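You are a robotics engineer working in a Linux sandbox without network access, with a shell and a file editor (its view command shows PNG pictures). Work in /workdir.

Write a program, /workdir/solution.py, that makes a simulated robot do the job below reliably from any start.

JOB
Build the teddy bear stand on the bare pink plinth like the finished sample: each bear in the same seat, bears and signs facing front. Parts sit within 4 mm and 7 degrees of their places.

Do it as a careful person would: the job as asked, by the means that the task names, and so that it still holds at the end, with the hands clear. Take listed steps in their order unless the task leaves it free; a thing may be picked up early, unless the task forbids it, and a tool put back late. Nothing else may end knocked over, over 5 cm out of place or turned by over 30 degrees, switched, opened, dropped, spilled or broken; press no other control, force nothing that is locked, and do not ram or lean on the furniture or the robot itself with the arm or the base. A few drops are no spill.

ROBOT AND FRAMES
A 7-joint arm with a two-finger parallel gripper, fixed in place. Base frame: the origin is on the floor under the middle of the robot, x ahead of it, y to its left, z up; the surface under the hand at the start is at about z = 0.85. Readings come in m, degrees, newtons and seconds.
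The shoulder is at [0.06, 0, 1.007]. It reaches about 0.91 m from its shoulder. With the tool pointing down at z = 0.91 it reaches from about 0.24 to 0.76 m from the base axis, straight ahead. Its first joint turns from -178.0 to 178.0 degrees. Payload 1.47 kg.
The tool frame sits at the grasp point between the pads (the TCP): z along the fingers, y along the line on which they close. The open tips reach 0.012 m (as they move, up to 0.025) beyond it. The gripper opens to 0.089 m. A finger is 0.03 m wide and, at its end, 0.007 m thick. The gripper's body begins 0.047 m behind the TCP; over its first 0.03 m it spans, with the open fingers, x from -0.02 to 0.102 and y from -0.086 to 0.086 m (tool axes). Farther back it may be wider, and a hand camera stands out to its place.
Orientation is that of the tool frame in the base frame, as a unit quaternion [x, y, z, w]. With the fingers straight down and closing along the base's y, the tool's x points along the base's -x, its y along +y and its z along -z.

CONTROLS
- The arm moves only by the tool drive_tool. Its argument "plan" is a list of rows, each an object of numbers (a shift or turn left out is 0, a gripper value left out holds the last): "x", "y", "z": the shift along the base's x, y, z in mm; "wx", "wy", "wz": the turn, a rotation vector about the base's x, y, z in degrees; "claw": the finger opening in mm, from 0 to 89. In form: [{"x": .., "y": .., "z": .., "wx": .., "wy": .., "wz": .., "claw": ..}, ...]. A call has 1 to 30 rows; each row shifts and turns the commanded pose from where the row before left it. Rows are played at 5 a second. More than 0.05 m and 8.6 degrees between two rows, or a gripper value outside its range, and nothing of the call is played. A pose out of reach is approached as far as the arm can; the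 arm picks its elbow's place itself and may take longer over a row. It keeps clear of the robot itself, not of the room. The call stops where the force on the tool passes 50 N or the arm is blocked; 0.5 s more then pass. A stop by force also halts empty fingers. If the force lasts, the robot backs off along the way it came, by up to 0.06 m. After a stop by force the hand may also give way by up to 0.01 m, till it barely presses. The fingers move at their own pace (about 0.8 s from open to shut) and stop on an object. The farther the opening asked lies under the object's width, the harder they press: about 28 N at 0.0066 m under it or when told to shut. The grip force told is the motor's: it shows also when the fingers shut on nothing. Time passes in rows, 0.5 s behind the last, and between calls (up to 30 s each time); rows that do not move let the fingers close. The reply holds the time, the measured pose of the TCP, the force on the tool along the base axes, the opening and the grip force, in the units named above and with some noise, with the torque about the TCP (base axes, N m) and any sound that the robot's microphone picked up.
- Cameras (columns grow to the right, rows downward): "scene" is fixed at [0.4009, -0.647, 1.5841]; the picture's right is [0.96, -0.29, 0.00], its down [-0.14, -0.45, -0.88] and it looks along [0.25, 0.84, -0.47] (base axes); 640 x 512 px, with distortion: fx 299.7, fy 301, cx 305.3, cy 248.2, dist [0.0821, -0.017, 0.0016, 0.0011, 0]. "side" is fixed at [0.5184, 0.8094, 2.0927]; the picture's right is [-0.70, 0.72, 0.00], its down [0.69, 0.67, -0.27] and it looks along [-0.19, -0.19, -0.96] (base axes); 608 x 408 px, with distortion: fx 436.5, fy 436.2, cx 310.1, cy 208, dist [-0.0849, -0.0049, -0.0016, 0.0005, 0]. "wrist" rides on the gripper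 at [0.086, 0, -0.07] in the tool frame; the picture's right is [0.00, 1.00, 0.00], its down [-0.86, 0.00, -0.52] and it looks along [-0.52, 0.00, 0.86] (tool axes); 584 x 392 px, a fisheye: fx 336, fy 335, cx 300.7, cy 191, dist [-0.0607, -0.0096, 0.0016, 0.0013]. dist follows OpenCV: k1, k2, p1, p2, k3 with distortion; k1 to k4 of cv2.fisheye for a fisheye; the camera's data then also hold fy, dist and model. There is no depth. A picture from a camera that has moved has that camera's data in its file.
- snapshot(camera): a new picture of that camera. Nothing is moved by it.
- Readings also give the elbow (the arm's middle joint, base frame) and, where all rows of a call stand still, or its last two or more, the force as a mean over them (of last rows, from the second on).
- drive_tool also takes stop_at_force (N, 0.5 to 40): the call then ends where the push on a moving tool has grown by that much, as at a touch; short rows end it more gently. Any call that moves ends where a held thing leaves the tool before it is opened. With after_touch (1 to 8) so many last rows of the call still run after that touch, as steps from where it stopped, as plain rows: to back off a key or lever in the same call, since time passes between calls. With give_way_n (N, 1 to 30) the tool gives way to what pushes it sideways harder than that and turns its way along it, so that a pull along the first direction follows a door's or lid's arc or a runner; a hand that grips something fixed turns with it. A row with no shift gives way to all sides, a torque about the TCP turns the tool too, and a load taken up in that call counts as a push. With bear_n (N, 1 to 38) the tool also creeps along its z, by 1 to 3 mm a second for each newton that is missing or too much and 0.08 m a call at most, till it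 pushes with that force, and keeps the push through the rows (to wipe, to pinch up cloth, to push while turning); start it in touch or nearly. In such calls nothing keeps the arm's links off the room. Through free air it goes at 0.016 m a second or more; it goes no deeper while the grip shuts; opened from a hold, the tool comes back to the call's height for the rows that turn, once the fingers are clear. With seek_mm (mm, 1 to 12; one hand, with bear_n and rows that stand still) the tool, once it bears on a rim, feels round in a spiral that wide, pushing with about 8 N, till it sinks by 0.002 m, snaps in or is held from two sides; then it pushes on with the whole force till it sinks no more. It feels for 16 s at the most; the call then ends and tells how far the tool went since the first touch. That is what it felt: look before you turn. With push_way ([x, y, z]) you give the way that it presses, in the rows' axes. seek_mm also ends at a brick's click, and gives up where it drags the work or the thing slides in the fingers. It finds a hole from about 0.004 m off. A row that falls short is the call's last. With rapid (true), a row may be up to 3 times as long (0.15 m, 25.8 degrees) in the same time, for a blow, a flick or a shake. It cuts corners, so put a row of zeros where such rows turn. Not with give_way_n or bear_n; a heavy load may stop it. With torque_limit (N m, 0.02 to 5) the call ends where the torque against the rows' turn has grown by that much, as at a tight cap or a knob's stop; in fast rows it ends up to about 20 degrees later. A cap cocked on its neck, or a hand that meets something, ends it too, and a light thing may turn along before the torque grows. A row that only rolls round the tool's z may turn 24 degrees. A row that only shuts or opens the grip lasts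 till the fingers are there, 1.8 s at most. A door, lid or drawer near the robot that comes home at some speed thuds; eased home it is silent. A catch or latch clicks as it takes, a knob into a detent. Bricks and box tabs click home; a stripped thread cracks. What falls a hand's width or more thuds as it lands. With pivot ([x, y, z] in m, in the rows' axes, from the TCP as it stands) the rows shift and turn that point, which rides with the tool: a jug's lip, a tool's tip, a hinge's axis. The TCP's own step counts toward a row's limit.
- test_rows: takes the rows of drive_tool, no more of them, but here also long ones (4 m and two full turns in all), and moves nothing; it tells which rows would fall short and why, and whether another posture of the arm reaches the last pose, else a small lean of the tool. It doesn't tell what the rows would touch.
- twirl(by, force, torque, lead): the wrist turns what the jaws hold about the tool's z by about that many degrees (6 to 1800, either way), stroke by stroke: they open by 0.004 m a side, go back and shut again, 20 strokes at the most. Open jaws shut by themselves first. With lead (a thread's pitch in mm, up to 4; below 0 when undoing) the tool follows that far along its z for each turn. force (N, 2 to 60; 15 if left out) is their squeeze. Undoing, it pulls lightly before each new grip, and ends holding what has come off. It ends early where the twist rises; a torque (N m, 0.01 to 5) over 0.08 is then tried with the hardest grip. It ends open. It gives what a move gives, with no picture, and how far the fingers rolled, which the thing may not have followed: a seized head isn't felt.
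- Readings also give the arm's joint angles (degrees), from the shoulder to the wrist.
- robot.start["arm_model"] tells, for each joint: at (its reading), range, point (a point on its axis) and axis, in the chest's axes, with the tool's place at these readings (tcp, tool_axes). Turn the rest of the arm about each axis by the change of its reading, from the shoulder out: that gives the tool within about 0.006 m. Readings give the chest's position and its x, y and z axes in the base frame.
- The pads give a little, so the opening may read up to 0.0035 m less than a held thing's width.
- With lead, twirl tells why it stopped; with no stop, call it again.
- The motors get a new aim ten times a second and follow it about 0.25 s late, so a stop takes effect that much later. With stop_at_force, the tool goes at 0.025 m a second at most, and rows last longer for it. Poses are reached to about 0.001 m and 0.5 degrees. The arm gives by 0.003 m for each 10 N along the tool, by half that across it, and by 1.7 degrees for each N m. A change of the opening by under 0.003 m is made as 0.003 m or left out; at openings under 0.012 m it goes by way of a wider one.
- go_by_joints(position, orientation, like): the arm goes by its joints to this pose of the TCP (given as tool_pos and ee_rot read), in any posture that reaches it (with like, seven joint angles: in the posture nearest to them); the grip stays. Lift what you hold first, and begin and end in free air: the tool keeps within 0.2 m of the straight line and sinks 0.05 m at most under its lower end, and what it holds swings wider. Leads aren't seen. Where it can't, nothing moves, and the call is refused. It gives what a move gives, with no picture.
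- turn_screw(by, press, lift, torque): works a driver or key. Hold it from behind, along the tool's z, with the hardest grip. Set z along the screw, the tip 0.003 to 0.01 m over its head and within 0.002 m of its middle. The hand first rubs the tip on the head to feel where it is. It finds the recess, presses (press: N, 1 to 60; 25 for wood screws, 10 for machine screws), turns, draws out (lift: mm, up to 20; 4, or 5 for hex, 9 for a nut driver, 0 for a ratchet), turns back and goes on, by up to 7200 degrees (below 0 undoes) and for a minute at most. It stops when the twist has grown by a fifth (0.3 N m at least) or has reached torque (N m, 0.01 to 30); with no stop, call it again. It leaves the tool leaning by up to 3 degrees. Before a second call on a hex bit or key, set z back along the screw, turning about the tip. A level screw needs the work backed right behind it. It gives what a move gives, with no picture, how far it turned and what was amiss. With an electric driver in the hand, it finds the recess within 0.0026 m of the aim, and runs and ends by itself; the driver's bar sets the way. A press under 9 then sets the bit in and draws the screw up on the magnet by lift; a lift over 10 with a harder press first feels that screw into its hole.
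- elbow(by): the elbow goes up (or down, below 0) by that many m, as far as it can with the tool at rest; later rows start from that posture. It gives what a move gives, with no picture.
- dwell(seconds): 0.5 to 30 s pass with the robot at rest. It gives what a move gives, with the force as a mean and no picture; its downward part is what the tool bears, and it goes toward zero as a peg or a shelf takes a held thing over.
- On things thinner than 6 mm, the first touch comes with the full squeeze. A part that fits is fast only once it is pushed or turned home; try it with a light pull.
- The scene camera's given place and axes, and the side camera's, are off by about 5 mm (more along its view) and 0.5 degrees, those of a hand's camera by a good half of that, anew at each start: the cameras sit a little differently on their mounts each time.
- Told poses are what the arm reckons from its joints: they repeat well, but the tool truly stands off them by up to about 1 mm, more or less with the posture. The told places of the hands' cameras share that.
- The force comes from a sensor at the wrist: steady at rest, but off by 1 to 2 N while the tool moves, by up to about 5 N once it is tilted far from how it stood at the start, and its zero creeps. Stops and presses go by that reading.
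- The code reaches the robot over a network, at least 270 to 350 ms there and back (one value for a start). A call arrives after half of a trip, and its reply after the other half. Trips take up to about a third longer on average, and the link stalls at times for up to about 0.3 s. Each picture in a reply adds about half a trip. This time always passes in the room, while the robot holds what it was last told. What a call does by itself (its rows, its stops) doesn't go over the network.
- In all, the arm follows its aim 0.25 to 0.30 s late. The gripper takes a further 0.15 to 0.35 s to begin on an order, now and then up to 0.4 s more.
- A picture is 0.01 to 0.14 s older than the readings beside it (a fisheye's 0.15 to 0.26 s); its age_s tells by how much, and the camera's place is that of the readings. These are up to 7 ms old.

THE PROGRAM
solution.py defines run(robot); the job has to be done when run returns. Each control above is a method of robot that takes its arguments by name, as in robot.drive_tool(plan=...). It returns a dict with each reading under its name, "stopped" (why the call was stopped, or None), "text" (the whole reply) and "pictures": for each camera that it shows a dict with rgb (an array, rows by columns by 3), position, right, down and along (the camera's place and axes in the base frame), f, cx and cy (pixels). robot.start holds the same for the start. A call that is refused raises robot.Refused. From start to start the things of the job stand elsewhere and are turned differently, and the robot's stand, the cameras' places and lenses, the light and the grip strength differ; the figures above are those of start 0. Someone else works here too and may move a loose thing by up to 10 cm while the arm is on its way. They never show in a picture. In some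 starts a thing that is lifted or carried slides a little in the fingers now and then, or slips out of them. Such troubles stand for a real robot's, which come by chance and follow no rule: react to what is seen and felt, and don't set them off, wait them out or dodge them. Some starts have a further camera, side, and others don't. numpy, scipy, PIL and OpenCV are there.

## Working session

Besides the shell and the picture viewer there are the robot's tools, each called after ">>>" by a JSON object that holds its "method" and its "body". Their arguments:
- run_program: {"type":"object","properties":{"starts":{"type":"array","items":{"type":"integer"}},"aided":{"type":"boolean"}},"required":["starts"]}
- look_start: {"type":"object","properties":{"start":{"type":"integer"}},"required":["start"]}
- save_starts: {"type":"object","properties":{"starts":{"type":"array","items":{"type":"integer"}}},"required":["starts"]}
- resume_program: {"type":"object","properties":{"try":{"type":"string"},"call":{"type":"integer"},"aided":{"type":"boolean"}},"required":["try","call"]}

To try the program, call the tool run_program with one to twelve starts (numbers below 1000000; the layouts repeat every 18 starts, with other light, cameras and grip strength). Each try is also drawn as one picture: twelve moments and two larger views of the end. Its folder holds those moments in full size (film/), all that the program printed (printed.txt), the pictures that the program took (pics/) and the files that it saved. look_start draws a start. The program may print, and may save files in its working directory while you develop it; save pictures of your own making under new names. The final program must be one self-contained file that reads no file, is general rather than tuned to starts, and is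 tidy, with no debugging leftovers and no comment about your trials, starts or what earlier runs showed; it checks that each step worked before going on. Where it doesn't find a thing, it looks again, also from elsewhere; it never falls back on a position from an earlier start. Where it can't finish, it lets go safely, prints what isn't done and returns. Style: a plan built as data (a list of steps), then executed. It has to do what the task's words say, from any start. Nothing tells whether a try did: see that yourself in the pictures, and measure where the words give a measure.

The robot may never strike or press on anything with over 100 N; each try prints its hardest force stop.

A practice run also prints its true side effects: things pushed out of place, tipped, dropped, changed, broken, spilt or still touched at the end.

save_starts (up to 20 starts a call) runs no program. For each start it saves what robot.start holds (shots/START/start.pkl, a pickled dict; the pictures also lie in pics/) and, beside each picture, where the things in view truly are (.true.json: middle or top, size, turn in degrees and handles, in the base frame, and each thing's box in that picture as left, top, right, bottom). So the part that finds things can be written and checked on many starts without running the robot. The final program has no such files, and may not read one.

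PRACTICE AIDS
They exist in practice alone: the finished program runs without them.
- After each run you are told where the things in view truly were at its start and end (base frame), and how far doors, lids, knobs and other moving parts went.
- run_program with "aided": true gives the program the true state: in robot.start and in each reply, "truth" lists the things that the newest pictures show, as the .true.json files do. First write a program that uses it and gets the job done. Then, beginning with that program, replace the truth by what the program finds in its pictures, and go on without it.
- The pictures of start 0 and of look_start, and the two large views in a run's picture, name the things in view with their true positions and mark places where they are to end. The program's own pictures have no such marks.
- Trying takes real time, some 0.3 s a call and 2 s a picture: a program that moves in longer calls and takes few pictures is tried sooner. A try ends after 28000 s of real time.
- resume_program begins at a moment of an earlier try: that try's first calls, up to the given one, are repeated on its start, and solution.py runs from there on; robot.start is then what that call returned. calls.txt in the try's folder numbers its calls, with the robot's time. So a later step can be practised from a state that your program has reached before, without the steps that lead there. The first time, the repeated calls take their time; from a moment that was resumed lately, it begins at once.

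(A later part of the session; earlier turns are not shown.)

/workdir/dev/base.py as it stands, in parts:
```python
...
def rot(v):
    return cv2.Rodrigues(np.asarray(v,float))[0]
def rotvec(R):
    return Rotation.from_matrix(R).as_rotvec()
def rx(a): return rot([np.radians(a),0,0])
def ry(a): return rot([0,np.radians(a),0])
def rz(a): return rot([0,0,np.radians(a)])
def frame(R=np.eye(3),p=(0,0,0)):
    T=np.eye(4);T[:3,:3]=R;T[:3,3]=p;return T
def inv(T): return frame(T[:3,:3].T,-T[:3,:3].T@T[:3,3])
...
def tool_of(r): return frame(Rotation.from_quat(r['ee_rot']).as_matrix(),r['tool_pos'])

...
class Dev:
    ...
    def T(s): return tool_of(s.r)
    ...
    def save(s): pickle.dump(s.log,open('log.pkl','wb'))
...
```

View /tmp/m.png

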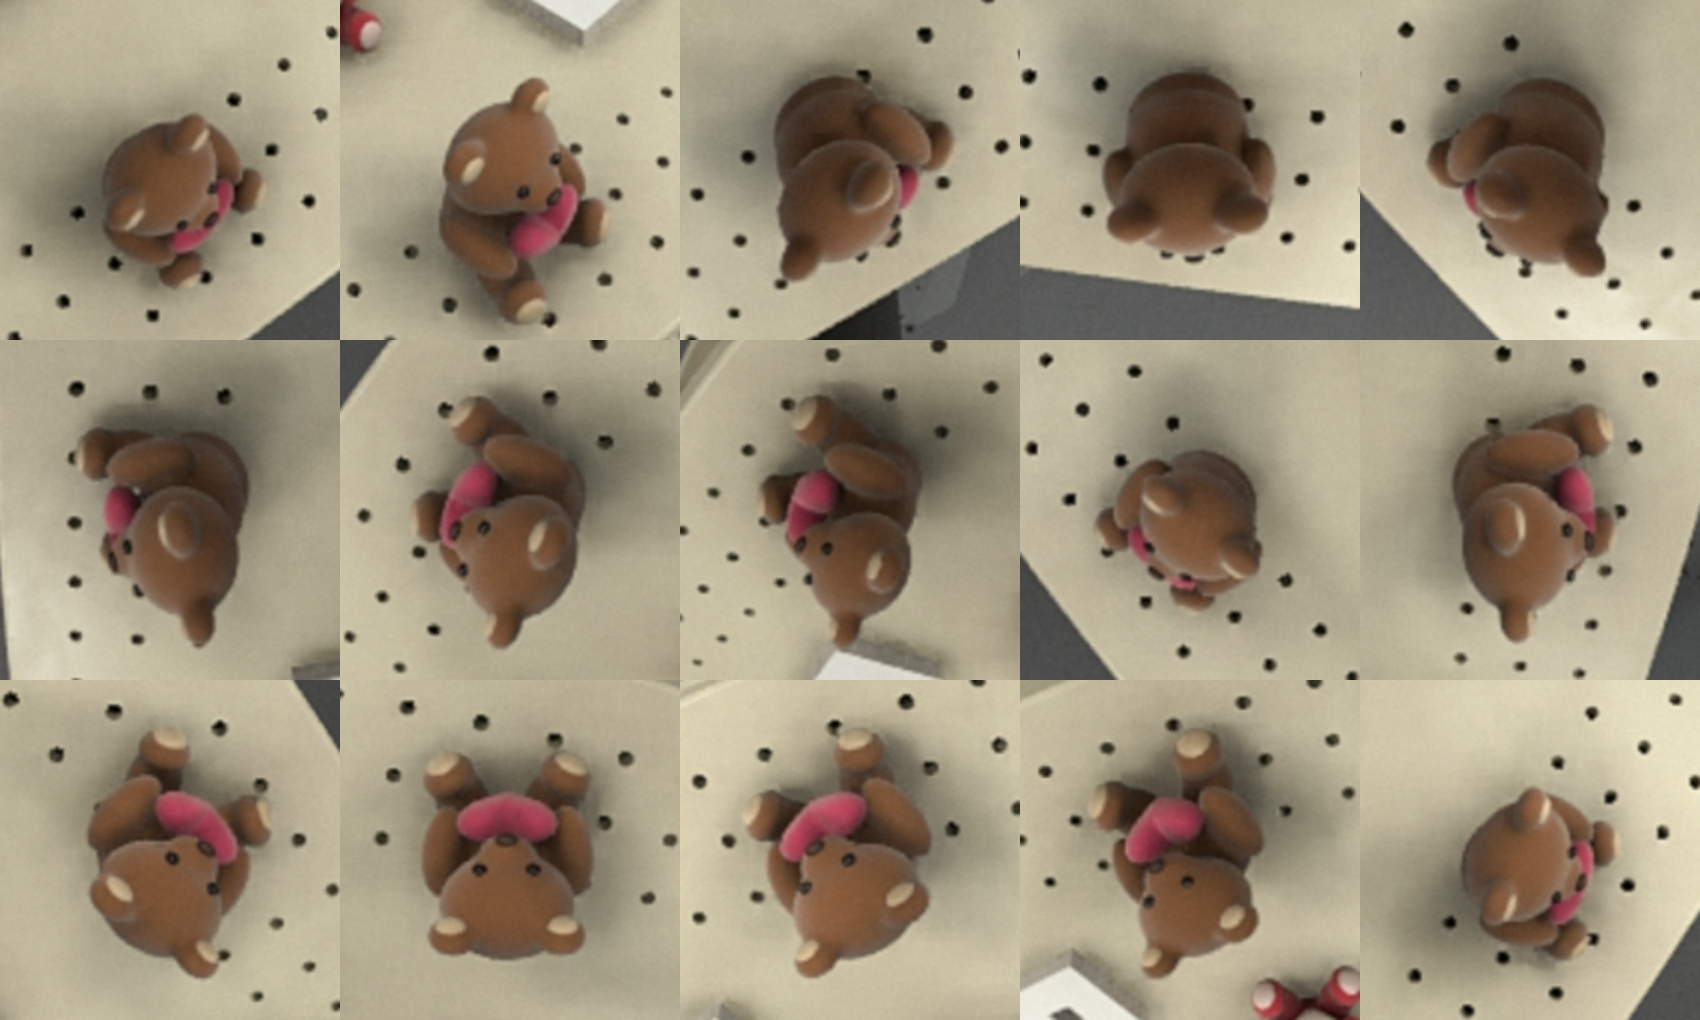

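View /tmp/m1.png

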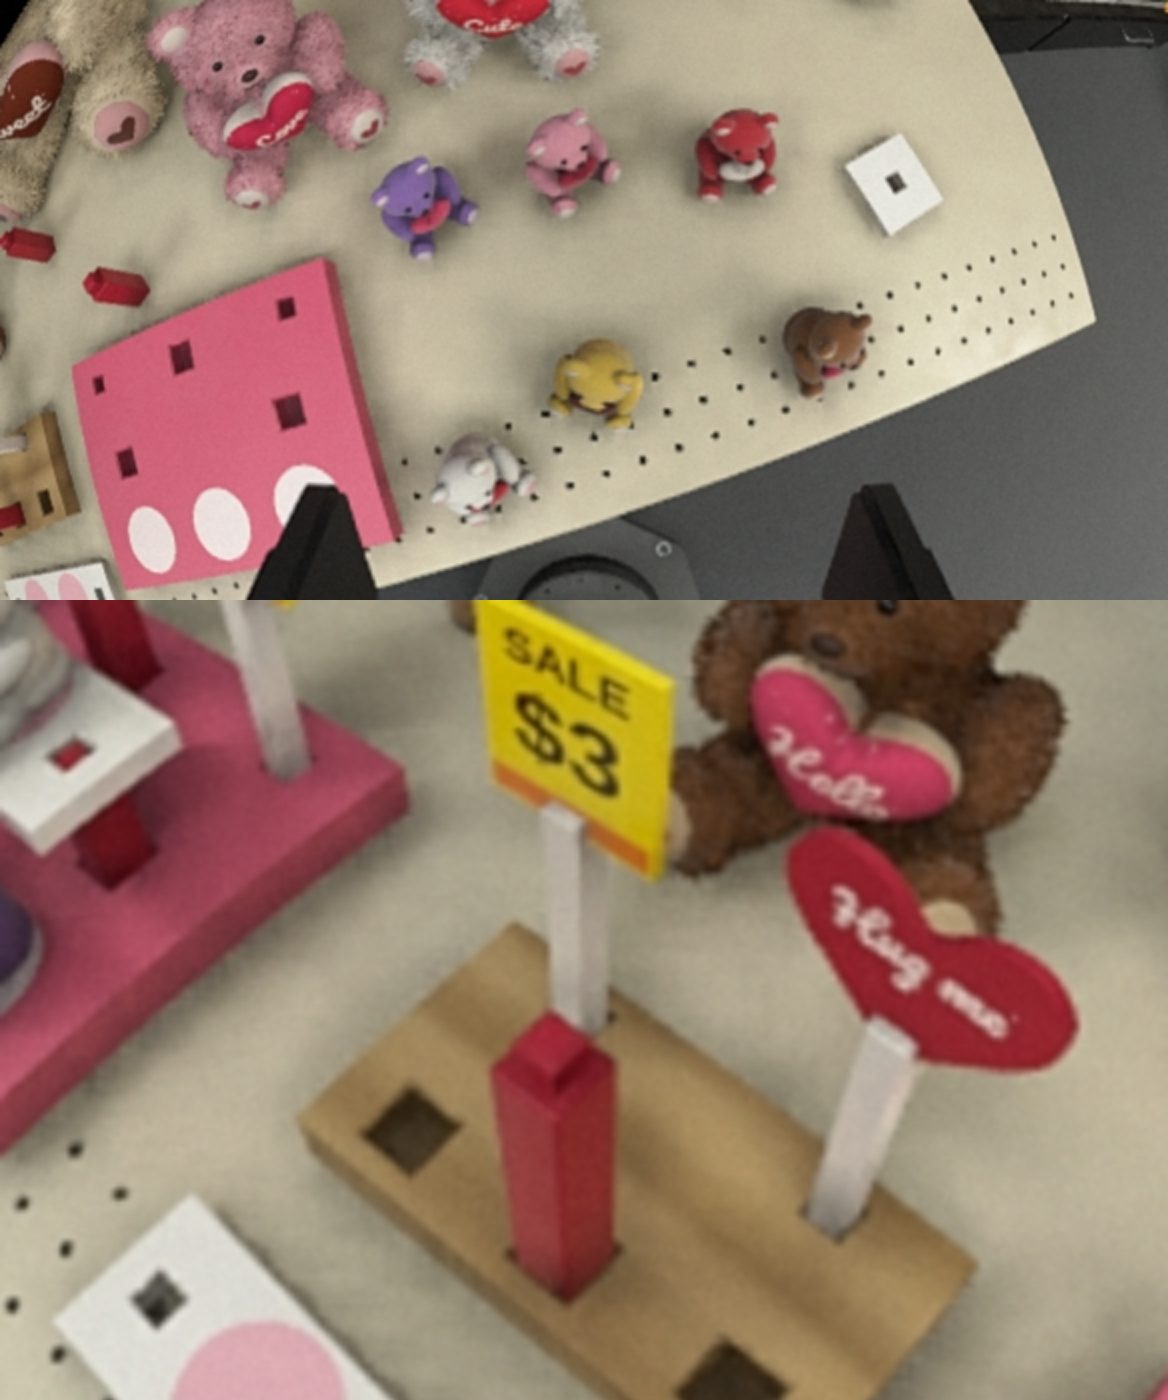

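View /tmp/wrist_0.png

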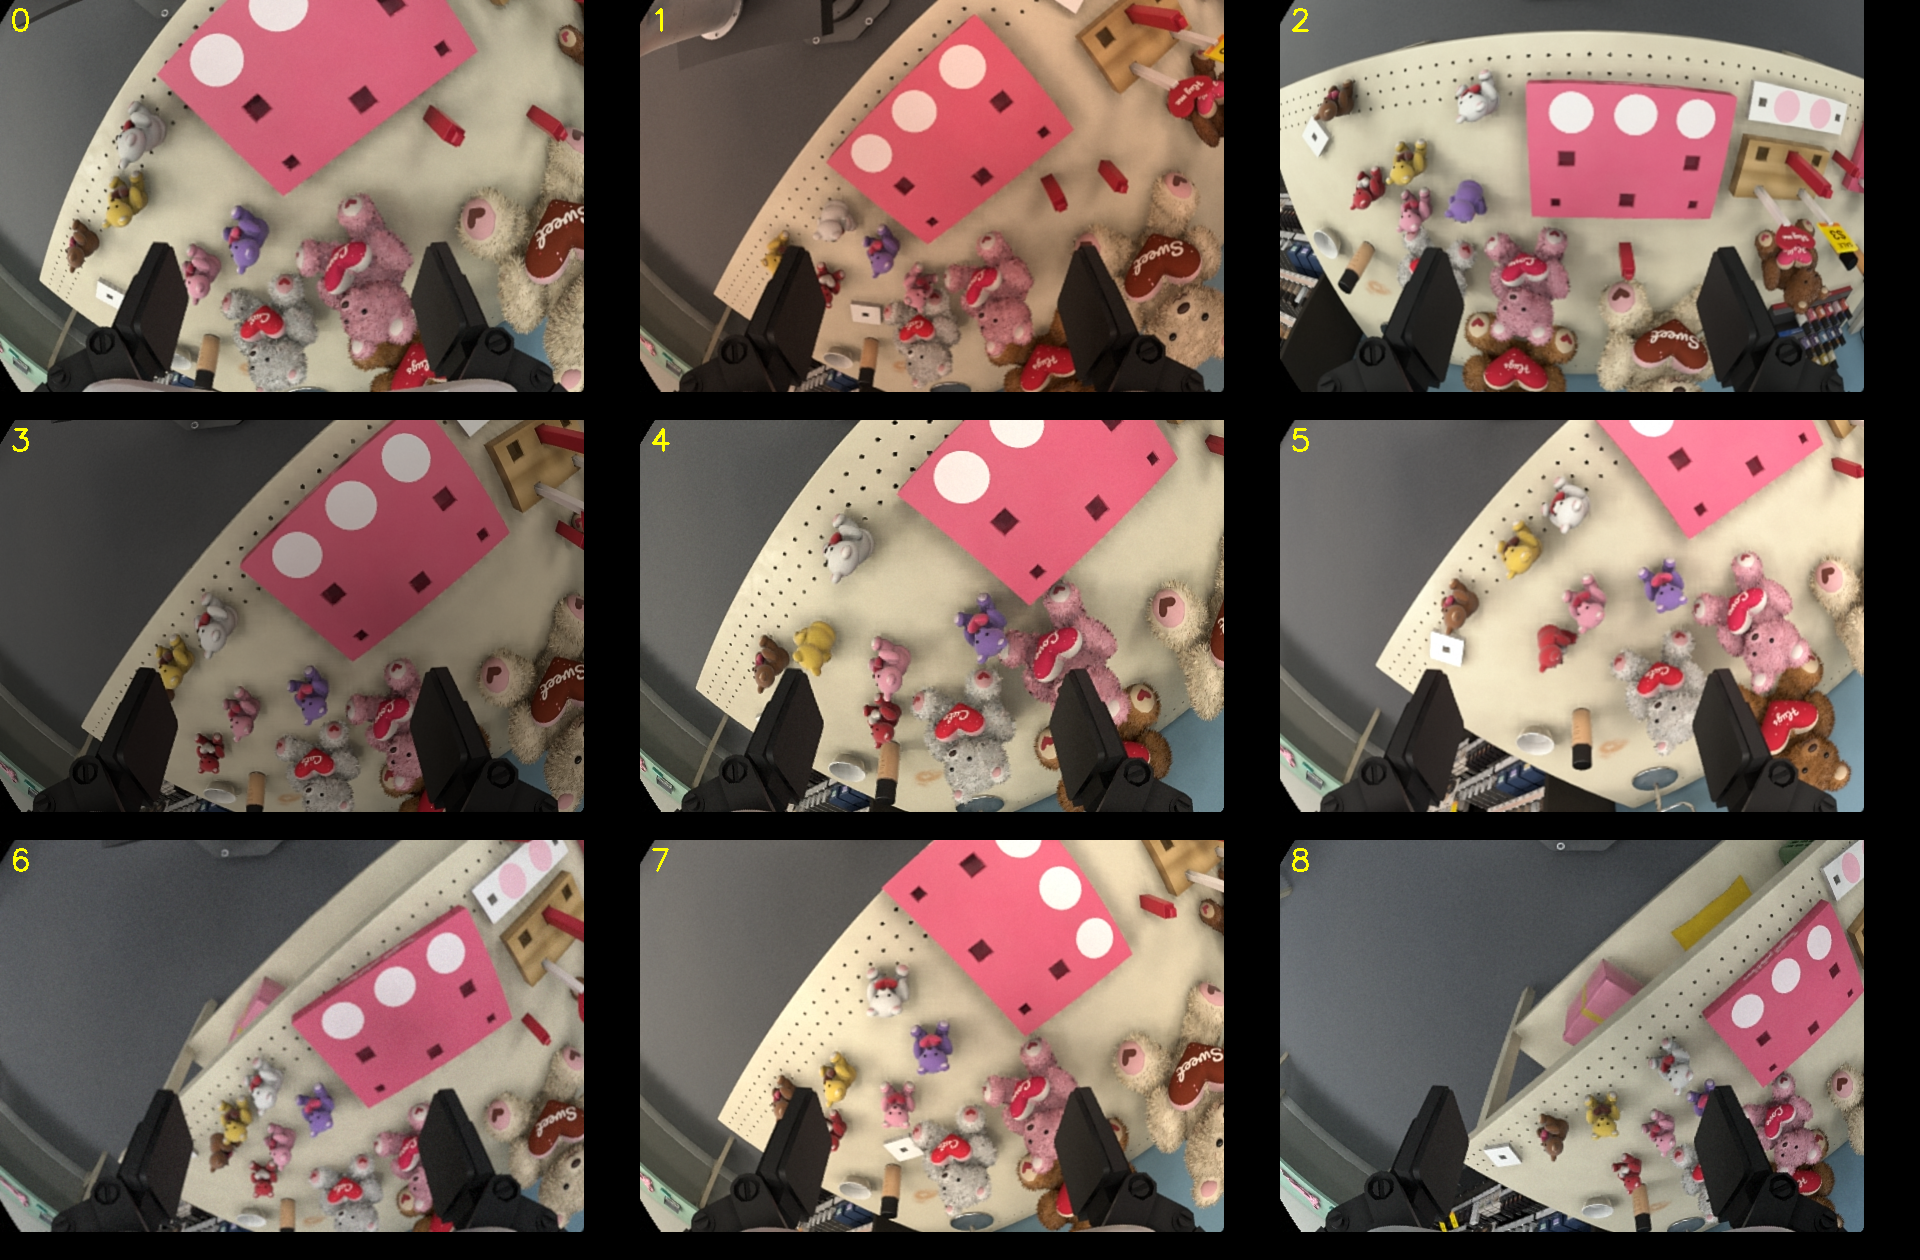

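```bash
cd /workdir; python3 - <<'E'
import sys; sys.path.insert(0,'/workdir/dev')
from base import *
L=pickle.load(open('runs/004_start0/log.pkl','rb'))
print({k:v for k,v in L[0].items() if k not in ('pictures','truth','last')})
for r in L[:8]:
    p=r['pictures']['wrist']; C=frame(np.array([p['right'],p['down'],p['along']]).T,p['position'])
    M=inv(tool_of(r['last']))@C
    print(M[:3,3].round(4),np.degrees(rotvec(M[:3,:3])).round(2),p['age_s'],p['position'])
for s in range(18):
    st=pickle.load(open(f'shots/{s}/start.pkl','rb')); p=st['pictures']['wrist']; C=frame(np.array([p['right'],p['down'],p['along']]).T,p['position'])
    M=inv(tool_of(st))@C
    print(s,M[:3,3].round(4),np.degrees(rotvec(M[:3,:3])).round(2),p['f'],p['cx'],p['cy'],p['dist'],p['rgb'].shape)
E
```

```text
{'stopped': None, 'text': 'taken', 'taken': '', 'tag': 'plinth'}
[ 0.0857 -0.0004 -0.0699] [-24.45 -24.37  87.5 ] 0.246 [0.2759 0.417  1.2229]
[ 0.086  -0.0003 -0.0701] [-24.33 -24.35  87.58] 0.233 [0.3479 0.5554 1.1302]
[ 0.0865 -0.0001 -0.0698] [-24.46 -24.42  87.58] 0.243 [0.208  0.4751 1.15  ]
[ 0.0865  0.0002 -0.0697] [-24.44 -24.49  87.58] 0.238 [0.1861 0.3444 1.1314]
[ 0.0862 -0.0004 -0.0699] [-24.32 -24.32  87.52] 0.236 [0.294  0.4207 1.1622]
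[ 0.0862  0.0004 -0.0701] [-24.32 -24.43  87.49] 0.245 [0.3628 0.3961 1.1511]
[ 0.0864  0.0002 -0.0697] [-24.37 -24.38  87.45] 0.253 [0.2684 0.3008 1.1309]
[ 0.0861 -0.0003 -0.07  ] [-24.33 -24.38  87.48] 0.23 [0.2536 0.3743 1.1545]
0 [ 0.0863 -0.0003 -0.0697] [-24.43 -24.45  87.55] 336.0 300.7 191.0 [-0.0607 -0.0096  0.0016  0.0013] (392, 584, 3)
1 [ 0.0869  0.0005 -0.0698] [-24.43 -24.46  87.66] 336.0 300.7 191.0 [-0.0607 -0.0096  0.0016  0.0013] (392, 584, 3)
2 [ 0.0864 -0.0007 -0.0697] [-24.45 -24.42  87.69] 336.0 300.7 191.0 [-0.0607 -0.0096  0.0016  0.0013] (392, 584, 3)
3 [ 0.0865 -0.0005 -0.0698] [-24.37 -24.37  87.69] 336.0 300.7 191.0 [-0.0607 -0.0096  0.0016  0.0013] (392, 584, 3)
4 [ 0.0868 -0.     -0.0695] [-24.42 -24.42  87.54] 336.0 300.7 191.0 [-0.0607 -0.0096  0.0016  0.0013] (392, 584, 3)
5 [ 0.0858  0.0004 -0.0699] [-24.37 -24.38  87.62] 336.0 300.7 191.0 [-0.0607 -0.0096  0.0016  0.0013] (392, 584, 3)
6 [ 0.0863  0.     -0.0702] [-24.31 -24.35  87.51] 336.0 300.7 191.0 [-0.0607 -0.0096  0.0016  0.0013] (392, 584, 3)
7 [ 0.0861 -0.0004 -0.0701] [-24.34 -24.2   87.67] 336.0 300.7 191.0 [-0.0607 -0.0096  0.0016  0.0013] (392, 584, 3)
8 [ 0.0859 -0.0004 -0.07  ] [-24.41 -24.43  87.58] 336.0 300.7 191.0 [-0.0607 -0.0096  0.0016  0.0013] (392, 584, 3)
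9 [ 0.0857 -0.0004 -0.0697] [-24.54 -24.57  87.47] 336.0 300.7 191.0 [-0.0607 -0.0096  0.0016  0.0013] (392, 584, 3)
10 [ 0.0868  0.0002 -0.07  ] [-24.43 -24.4   87.6 ] 336.0 300.7 191.0 [-0.0607 -0.0096  0.0016  0.0013] (392, 584, 3)
11 [ 0.0865 -0.0005 -0.0699] [-24.46 -24.36  87.7 ] 336.0 300.7 191.0 [-0.0607 -0.0096  0.0016  0.0013] (392, 584, 3)
12 [ 0.0867 -0.0005 -0.0697] [-24.36 -24.42  87.55] 336.0 300.7 191.0 [-0.0607 -0.0096  0.0016  0.0013] (392, 584, 3)
13 [ 0.0867 -0.0002 -0.0698] [-24.37 -24.43  87.58] 336.0 300.7 191.0 [-0.0607 -0.0096  0.0016  0.0013] (392, 584, 3)
14 [ 0.0858  0.0004 -0.0699] [-24.46 -24.37  87.66] 336.0 300.7 191.0 [-0.0607 -0.0096  0.0016  0.0013] (392, 584, 3)
15 [ 0.0863  0.0008 -0.0698] [-24.38 -24.34  87.48] 336.0 300.7 191.0 [-0.0607 -0.0096  0.0016  0.0013] (392, 584, 3)
16 [ 0.0865  0.0005 -0.0694] [-24.26 -24.4   87.58] 336.0 300.7 191.0 [-0.0607 -0.0096  0.0016  0.0013] (392, 584, 3)
17 [ 0.0867  0.0003 -0.0697] [-24.38 -24.46  87.51] 336.0 300.7 191.0 [-0.0607 -0.0096  0.0016  0.0013] (392, 584, 3)
```

```bash
cd /workdir; cat > dev/cam0.py <<'E'
from base import *
class View:
    def __init__(s,p):
        s.rgb=p['rgb']; s.told=frame(Rotation.from_matrix(np.array([p['right'],p['down'],p['along']]).T).as_matrix(),p['position']); s.pose=s.told
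        s.f=np.array([p['f'],p['fy']]); s.c=np.array([p['cx'],p['cy']]); s.k=np.array(p['dist'])
    def project(s,X):
        P=(X-s.pose[:3,3])@s.pose[:3,:3]
        r=np.hypot(P[...,0],P[...,1])+1e-12; t=np.arctan2(r,P[...,2]); t2=t*t
        td=t*(1+t2*(s.k[0]+t2*(s.k[1]+t2*(s.k[2]+t2*s.k[3]))))
        return P[...,:2]*(td/r)[...,None]*s.f+s.c
def ortho(v,T,w,h,res=0.00025):
    x,y=np.meshgrid(np.arange(-w,w,res),np.arange(h,-h,-res))
    X=np.stack([x,y,0*x],-1)@T[:3,:3].T+T[:3,3]
    uv=v.project(X).astype(np.float32)
    im=cv2.remap(v.rgb[:,:,::-1],uv[...,0],uv[...,1],cv2.INTER_CUBIC)
    for a in np.arange(-0.2,0.2,0.01):
        c=(255,0,0) if round(a*100)%5==0 else (90,90,0)
        i=int(round((a+w)/res)); j=int(round((h-a)/res))
        if 0<=i<im.shape[1]: im[::3,i]=c
        if 0<=j<im.shape[0]: im[j,::3]=c
    return im
E
python3 - <<'E'
import sys; sys.path.insert(0,'/workdir/dev')
from cam0 import *
L=pickle.load(open('runs/004_start0/log.pkl','rb'))
V=[View(r['pictures']['wrist']) for r in L]
a=ortho(V[7],frame(rz(-49),(0.286,0.435,0.876)),0.15,0.11)
b=ortho(V[11],frame(rz(-49),(0.028,0.578,0.862)),0.15,0.04)
c=ortho(V[10],frame(rz(-45),(0.112,0.662,0.874)),0.15,0.06)
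cv2.imwrite('/tmp/m.png',np.vstack([a,b,c]))
E
```

```text
(no output)
```

View /tmp/m.png

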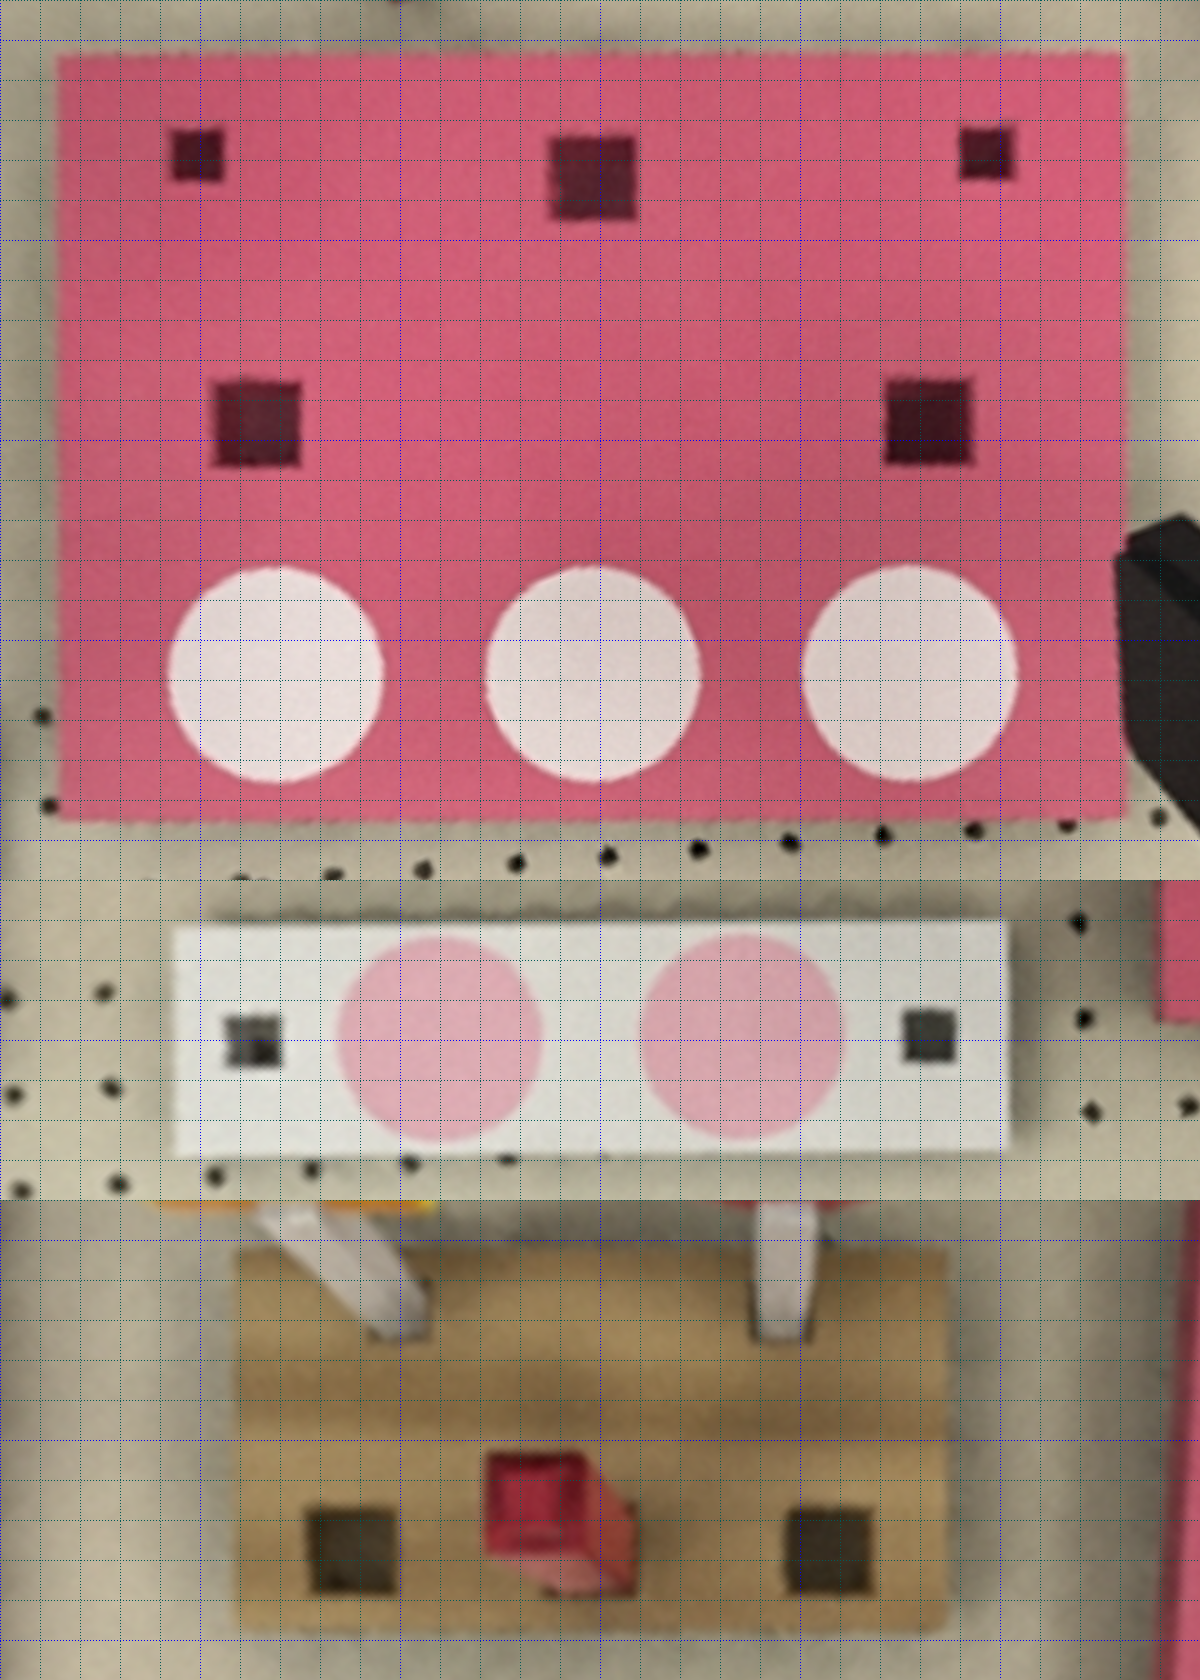

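```bash
cd /workdir; cat > dev/v1.py <<'E'
from cam0 import *
from scipy.optimize import least_squares
def ball(paint,c,h,R=np.eye(3)): return (True,paint,np.array(c)/1000,np.array(h)/1000*np.ones(3),R)
def box(paint,c,h,R=np.eye(3)): return (False,paint,np.array(c)/1000,np.array(h)/1000*np.ones(3),R)
def mirrored(*ps):
    M=np.diag([-1,1,1]); return list(ps)+[(r,p,M@c,h,M@R@M) for r,p,c,h,R in ps]
class Shape:
    def __init__(s,pieces,T=np.eye(4)):
        s.pieces=pieces
        s.round=np.array([p[0] for p in pieces]); s.paint=np.array([p[1] for p in pieces])
        s.c=np.array([p[2] for p in pieces])@T[:3,:3].T+T[:3,3]; s.h=np.array([p[3] for p in pieces]); s.A=T[:3,:3]@np.array([p[4] for p in pieces])
    def cast(s,eye,D):
        B=s.A/s.h[:,None,:]
        o=np.einsum('mi,mij->mj',eye-s.c,B); d=np.einsum('ni,mij->nmj',D,B)
        a=(d*d).sum(-1); b=(d*o).sum(-1); q=b*b-a*((o*o).sum(-1)-1)
        t=np.where(q>0,(-b-np.sqrt(np.abs(q)))/a,np.inf)
        with np.errstate(divide='ignore',invalid='ignore'):
            near=((-np.sign(d)-o)/d).max(-1); far=((np.sign(d)-o)/d).min(-1)
        t=np.where(s.round,t,np.where(near<far,near,np.inf)); t[t<0]=np.inf
        i=t.argmin(1); t=t[np.arange(len(D)),i]
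        return np.where(np.isfinite(t),i,-1),t
    def outline(s,eye,step):
        "unit-space points U, tangents, piece index"
        U=[];Tn=[];I=[]
        for i in range(len(s.c)):
            if s.paint[i]=='': continue
            B=s.A[i]*s.h[i]
            if s.round[i]:
                o=np.linalg.solve(B,eye-s.c[i]); oo=o@o
                e1=np.cross(o,[0.3,0.5,0.81]); e1/=np.linalg.norm(e1); e2=np.cross(o,e1)/np.sqrt(oo)
                n=max(8,int(2*np.pi*np.sort(s.h[i])[1:].mean()/step)); a=np.arange(n)[:,None]*2*np.pi/n
                U.append(o/oo+np.sqrt(1-1/oo)*(np.cos(a)*e1+np.sin(a)*e2)); Tn.append((np.cos(a)*e2-np.sin(a)*e1)@B.T); I.append(np.full(n,i))
            else:
                o=np.linalg.solve(B,eye-s.c[i])
                for k in range(3):
                    n=int(2*s.h[i,k]/step)
                    if n<2: continue
                    for a in(-1,1):
                        for b in(-1,1):
                            if (o[(k+1)%3]*a>1)==(o[(k+2)%3]*b>1): continue
                            u=np.zeros((n,3)); u[:,k]=np.linspace(-1,1,n+2)[1:-1]; u[:,(k+1)%3]=a; u[:,(k+2)%3]=b
                            U.append(u); Tn.append(np.tile(B[:,k],(n,1))); I.append(np.full(n,i))
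        return np.vstack(U),np.vstack(Tn),np.concatenate(I)
    def at(s,U,I): return s.c[I]+np.einsum('nij,nj->ni',s.A[I],U*s.h[I])
def unit(v): return v/np.linalg.norm(v,axis=-1,keepdims=True)
def contour(sh,v,px=2.5):
    eye=v.pose[:3,3]; dist=np.linalg.norm(sh.c.mean(0)-eye); e=dist/v.f[0]
    U,Tn,I=sh.outline(eye,px*e); X=sh.at(U,I)
    m=unit(np.cross(Tn,X-eye)); m*=np.sign(((X-sh.c[I])*m).sum(1))[:,None]
    ii,ti=sh.cast(eye,X-0.6*e*m-eye); io,to=sh.cast(eye,X+0.9*e*m-eye)
    paint=np.r_[sh.paint,['none']]
    ok=(ii==I)&(paint[io]!=paint[I])&((to>0.985)|(np.abs(to-1)*dist<0.003))
    uv=v.project(X); t=unit(v.project(X+1e-4*unit(Tn))-uv); n=t[:,::-1]*[1,-1]
    g=((v.project(X+1e-4*m)-uv)*n).sum(1)/1e-4; n*=np.sign(g)[:,None]
    h,w=v.rgb.shape[:2]
    ok&=(uv>6).all(1)&(uv<[w-7,h-7]).all(1)&(v.finger[np.clip(uv[:,1],0,h-1).astype(int),np.clip(uv[:,0],0,w-1).astype(int)]==0)
    return U[ok],I[ok],uv[ok],n[ok],io[ok]
def search(v,uv,n,R):
    s=np.arange(-R-2,R+2.01,0.5); t=n[:,::-1]*[1,-1]
    P=0
    for k in(-1,0,1):
        q=(uv[:,None]+s[None,:,None]*n[:,None]+k*t[:,None]).astype(np.float32)
        P=P+cv2.remap(v.img,q[...,0],q[...,1],cv2.INTER_LINEAR)/3
    D=P[:,2:]-P[:,:-2]; s=s[1:-1]
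    D=D+1.0*(D-D.mean(-1,keepdims=True))
    mag=np.linalg.norm(D,axis=-1)
    j=(mag*np.exp(-0.5*(s/R)**2))[:,3:-3].argmax(1)+3; r=np.arange(len(j))
    W=np.stack([(D[r,j+k]*D[r,j]).sum(-1) for k in range(-3,4)],1); W=np.maximum(W-0.3*W.max(1,keepdims=True),0)
    off=s[j]+(W*np.arange(-3,4)*0.5).sum(1)/(W.sum(1)+1e-9)
    return off,mag[r,j]
def load(run):
    L=pickle.load(open(run+'/log.pkl','rb')); V=[]
    for r in L:
        v=View(r['pictures']['wrist']); v.img=v.rgb.astype(np.float32); v.r=r; v.tag=r['tag']; V.append(v)
        v.finger=np.zeros(v.rgb.shape[:2],np.uint8)
        cv2.fillPoly(v.finger,[np.array(p) for p in ([(145,234),(175,234),(198,280),(185,392),(20,392),(80,320),(105,315)],[(455,234),(425,234),(402,280),(415,392),(584,392),(520,320),(495,315)])],1)
    return V
def twist(x): return frame(rot(x[3:6]),x[:3])
def bundle(build,x0,V,Rs,sig=None,scale=0.4,px=3,verbose=True):
    "build(x) -> (list of (Shape, view indices), mount correction)"
    x=np.array(x0,float)
    for R in Rs:
        items,M=build(x); obs=[]
        for v in V: v.pose=v.told@M
        for k,(sh,vi) in enumerate(items):
            for i in vi:
                U,I,uv,n,io=contour(sh,V[i],px)
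                if len(U)==0: continue
                off,mag=search(V[i],uv,n,R); ok=mag>10
                obs.append((k,i,U[ok],I[ok],(uv+off[:,None]*n)[ok],n[ok]))
        def res(y):
            items,M=build(y)
            for v in V: v.pose=v.told@M
            out=[((V[i].project(items[k][0].at(U,I))-uv)*n).sum(1) for k,i,U,I,uv,n in obs]
            if sig is not None: out.append((y-x0)/sig*scale)
            return np.concatenate(out)
        o=least_squares(res,x,loss='cauchy',f_scale=max(scale,R/4),x_scale='jac',max_nfev=8); x=o.x
        r=res(x)
        if verbose: print(R,len(r),'med',np.median(np.abs(r)).round(3))
    return x,obs
def draw(v,shs,box=None,z=3):
    im=v.rgb[:,:,::-1]; x0,y0,x1,y1=box or (0,0,584,392)
    im=cv2.resize(im[y0:y1,x0:x1],None,fx=z,fy=z,interpolation=cv2.INTER_CUBIC)
    for sh in shs:
        U,I,uv,n,io=contour(sh,v,1.5)
        for p in (uv-[x0,y0]+0.5)*z-0.5: cv2.circle(im,(int(p[0]*16),int(p[1]*16)),12,(0,255,0),-1,cv2.LINE_AA,4)
    return im
E
cat > /tmp/a.py <<'E'
import sys; sys.path.insert(0,'/workdir/dev')
from v1 import *
V=load('runs/004_start0')
def plinth(p):
    return [box('pink',(0,0,13),(135,97,13)),box('hole',(0,p[0],26),(p[1],p[1],.02)),ball('white',(0,p[2],26),(p[3],p[3],.02))]+mirrored(box('hole',(p[4],p[5],26),(p[1],p[1],.02)),box('hole',(p[6],p[7],26),(p[8],p[8],.02)),ball('white',(p[9],p[2],26),(p[3],p[3],.02)))
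vi=list(range(10))+[14]
def build(x):
    return [(Shape(plinth(x[10:]),frame(rz(x[8]),(x[6],x[7],x[9]))),vi)],twist(x[:6])
x0=np.r_[np.zeros(6),.286,.435,-49,.85,65,11,-60,27,85,3,100,71,7,80]
x,obs=bundle(build,x0,V,[6,4,2,2],px=5)
print(x[:3]*1000,np.degrees(x[3:6]),x[6:10],x[10:].round(2))
np.save('/tmp/mount0.npy',x[:6])
items,M=build(x)
for k,i,U,I,uv,n in obs:
    r=((V[i].project(items[k][0].at(U,I))-uv)*n).sum(1); ok=np.abs(r)<1.5
    d=np.linalg.lstsq(n[ok],r[ok],rcond=None)[0]
    print(i,np.median(np.abs(r)).round(2),d.round(2),np.median(np.abs(r-n@d)).round(2),[np.median(r[I==j]).round(2) for j in np.unique(I)][:3])
E
python3 /tmp/a.py
```

```text
6 4170 med 0.136
4 4078 med 0.11
2 4022 med 0.104
2 4038 med 0.104
[ 0.44433564  1.32481536 -3.56527686] [-0.11535587  0.13978431 -0.08754486] [  0.28562985   0.4349819  -48.81546462   0.84986366] [ 65.54  10.79 -60.1   27.15  84.77   3.51  99.7   71.48   6.55  80.19]
0 0.07 [-0.02  0.03] 0.07 [np.float64(-0.01), np.float64(0.05), np.float64(-0.04)]
1 0.13 [-0.04  0.04] 0.14 [np.float64(0.12), np.float64(0.01), np.float64(-0.04)]
2 0.08 [-0.04  0.02] 0.08 [np.float64(-0.01), np.float64(0.29), np.float64(0.03)]
3 0.17 [-0.07 -0.1 ] 0.14 [np.float64(0.03), np.float64(0.48), np.float64(-0.0)]
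4 0.1 [ 0.01 -0.09] 0.08 [np.float64(0.04), np.float64(-0.05), np.float64(0.06)]
5 0.1 [-0.03  0.09] 0.11 [np.float64(-0.03), np.float64(0.0), np.float64(-0.07)]
6 0.12 [0.07 0.16] 0.09 [np.float64(0.06), np.float64(0.14), np.float64(-0.0)]
7 0.1 [0.02 0.06] 0.1 [np.float64(-0.07), np.float64(-0.01), np.float64(-0.02)]
8 0.11 [ 0.03 -0.03] 0.11 [np.float64(-0.03), np.float64(0.08), np.float64(0.01)]
9 0.06 [-0.    0.01] 0.06 [np.float64(0.01), np.float64(0.02), np.float64(-0.01)]
14 0.12 [ 0.15 -0.06] 0.07 [np.float64(-0.05), np.float64(0.03), np.float64(-0.05)]
```

```bash
cd /workdir; cat > /tmp/a.py <<'E'
import sys; sys.path.insert(0,'/workdir/dev')
from v1 import *
V=load('runs/004_start0'); M=twist(np.load('/tmp/mount0.npy'))
for v in V: v.pose=v.told@M
T=frame(rz(-31),(0.538,0.075,0.85))
def tri(obs):
    def f(X): return np.concatenate([V[i].project(T[:3,:3]@X/1000+T[:3,3])-(np.array([x%340,y%340])/2+[215,70]-0.25) for i,x,y in obs])
    o=least_squares(f,np.array([0,0,40.])); return o.x.round(1),np.abs(o.fun).max().round(1)
print('eyeR',tri([(27,533,870),(17,523,192),(28,849,859),(26,213,888),(25,1549,537)]))
print('eyeL',tri([(27,479,870),(17,555,158),(28,805,888),(26,172,858),(22,484,527)]))
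print('nose',tri([(27,506,840),(17,555,197),(28,815,847),(26,206,849),(22,455,531),(25,1588,542)]))
print('earR',tri([(27,564,935),(17,465,162),(28,905,903),(26,201,958),(25,1505,527),(19,1128,220)]))
print('padR',tri([(27,566,765),(17,530,310),(28,860,741),(26,262,814),(25,1603,428)]))
print('footR',tri([(27,562,775),(17,523,303),(28,860,752),(26,250,820),(25,1590,428)]))
print('head',tri([(27,507,902),(17,503,160),(28,860,897),(26,162,893),(25,1517,547),(19,1186,200),(21,183,545)]))
print('armR',tri([(27,573,850),(17,478,240),(28,896,820),(25,1532,453),(20,1475,148)]))
print('lobeR',tri([(27,533,818),(17,533,240),(28,847,811),(25,1573,487)]))
E
python3 /tmp/a.py
```

```text
eyeR (array([-5.2, -6.8, 47.6]), np.float64(9.1))
eyeL (array([ 6.6, -7.8, 49. ]), np.float64(14.6))
nose (array([  0.3, -16.7,  51.1]), np.float64(0.7))
earR (array([-11.6,   7.2,  56.5]), np.float64(33.0))
padR (array([-15. , -19.7, -24.5]), np.float64(29.1))
footR (array([-13.6, -15.4, -24.7]), np.float64(27.8))
head (array([-0.1,  3.3, 50.2]), np.float64(1.9))
armR (array([-11.3,   1.3,   4.9]), np.float64(30.1))
lobeR (array([ -3.4, -10.6,  14.2]), np.float64(7.4))
```

```bash
cd /workdir; python3 - <<'E'
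s=open('/tmp/a.py').read()
s=s[:s.index("print('eyeR'")]+'''
print('eyeR',tri([(27,533,870),(17,555,158),(28,849,859),(26,213,888),(25,1549,537)]))
print('eyeR',tri([(27,533,870),(17,523,192),(28,849,859),(26,213,888)]))
print('eyeR',tri([(27,533,870),(28,849,859),(26,213,888),(22,462,570)]))
print('earR',tri([(27,564,935),(28,905,903),(26,201,958),(22,503,630)]))
print('earR',tri([(27,564,935),(28,905,903),(26,201,958),(17,531,95)]))
print('padR',tri([(27,566,765),(28,860,741),(26,262,814),(17,600,222)]))
print('padR',tri([(27,566,765),(28,860,741),(26,262,814),(17,530,310)]))
print('armR',tri([(27,573,850),(28,896,820),(17,478,240)]))
print('armR',tri([(27,573,850),(28,896,820),(29,1233,820)]))
print('lobeR',tri([(27,533,818),(28,847,811),(29,1182,818),(26,218,838)]))
'''
exec(s)
E
```

```text
eyeR (array([-2.3, -9.3, 55.3]), np.float64(12.6))
eyeR (array([ -7. , -10.6,  57. ]), np.float64(0.5))
eyeR (array([ -4.8, -14.3,  67.6]), np.float64(11.6))
earR (array([-10. ,  -4.5,  86.2]), np.float64(23.8))
earR (array([-10. ,  -5.9,  86.5]), np.float64(19.0))
padR (array([-12.1, -33. ,  43.6]), np.float64(23.8))
padR (array([-19.9, -24.9,   7.8]), np.float64(2.2))
armR (array([-19.6,  -4. ,  33.1]), np.float64(2.1))
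armR (array([-19.8,  -2.7,  28.6]), np.float64(1.8))
lobeR (array([ -7.7, -14. ,  29.1]), np.float64(1.7))
```

```bash
cd /workdir; cat > dev/bearfit.py <<'E'
from v1 import *
def R3(a): return rz(a[2])@ry(a[1])@rx(a[0])
spec=[ # paint, mirrored, centre, half, angles(x,y,z)
('fur',0,(0,3,52),(19,17,17),(0,0,0)),
('fur',0,(0,-11,48),(8,7,6),(0,0,0)),
('fur',0,(0,4,21),(19,17,20),(0,0,0)),
('fur',0,(0,4,4),(19,18,4.5),(0,0,0)),
('fur',1,(15,3,66),(6,4,6.5),(0,0,0)),
('fur',1,(19.5,-3,29),(5.5,14,7),(35,0,-10)),
('fur',1,(15,-12,7),(7,14,7),(0,0,20)),
('fur',1,(19,-22,8),(7,6,8),(0,0,20)),
('heart',1,(5,-15,26),(7,5,11),(0,35,0)),
('dark',0,(0,-16.7,51),(3,2,2),(0,0,0)),
('dark',1,(7,-10.6,57),(2,2,2),(0,0,0)),
]
def pack():
    x=[];s=[]
    for p,m,c,h,a in spec:
        x+=list(c)+list(h)+list(a); s+=[3 if m else 1e-4,3,3,2,2,2,10 if p!='dark' else .01]+([10,10] if m and p!='dark' else [.01,.01])
    return np.array(x,float),np.array(s)
def bear(x):
    out=[]
    for k,(p,m,*_) in enumerate(spec):
        y=x[9*k:9*k+9]; b=ball(p,y[:3],np.abs(y[3:6]),R3(y[6:]))
        out+=mirrored(b) if m else [b]
    return out
if __name__=='__main__':
    V=load('/workdir/runs/004_start0')[16:31]; M=twist(np.load('/tmp/mount0.npy'))
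    xb,sb=pack()
    def build(x): return [(Shape(bear(x[3:]),frame(rz(x[2]),(x[0],x[1],0.85))),range(len(V)))],M
    x0=np.r_[.538,.075,-31,xb]; sig=np.r_[.0003,.0003,1,sb]
    x,obs=bundle(build,x0,V,[5,4,3,3,2],sig=sig/2,px=2.5)
    print(x[:3]); print(x[3:].reshape(-1,9).round(1)); np.save('/tmp/bear.npy',x)
    sh=build(x)[0][0][0]
    ims=[draw(v,[sh],(235,90,365,240),3) for v in V]
    cv2.imwrite('/tmp/m.png',np.vstack([np.hstack(ims[i:i+5]) for i in range(0,15,5)]))
E
cd dev; time python3 bearfit.py
```

```text
5 2719 med 0.492
4 2737 med 0.353
3 2733 med 0.309
3 2793 med 0.295
2 2815 med 0.271
[  0.53845303   0.07505329 -30.49705469]
[[  0.    3.2  50.9  19.3  15.9  16.9  -5.8  -0.    0. ]
 [  0.  -10.7  48.9   7.4   7.9   5.  -21.1  -0.    0. ]
 [  0.    6.7  32.7  15.   31.5  20.8 106.5  -0.    0. ]
 [  0.    7.8   8.7  20.6  19.   14.6 -10.2   0.    0. ]
 [ 14.2   4.7  65.1   7.    4.6   7.6  -1.8   5.2   0.2]
 [ 19.5  -2.8  28.9   7.1  14.2   7.6  14.9   8.   -7.1]
 [ 14.7 -10.1   5.6   9.1  16.    7.6  -3.  -10.2  20.2]
 [ 19.2 -21.5   8.5   8.5   6.4  10.9 -13.2  -0.5  19. ]
 [  3.5 -14.4  27.6   8.    6.2  13.2  -2.5  49.9  -1.9]
 [ -0.  -16.9  50.5   3.1   1.9   2.1   0.    0.    0. ]
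 [  7.2 -10.9  57.1   1.8   1.5   1.7  -0.    0.    0. ]]
real	0m4.673s
user	0m7.718s
sys	0m0.163s
```

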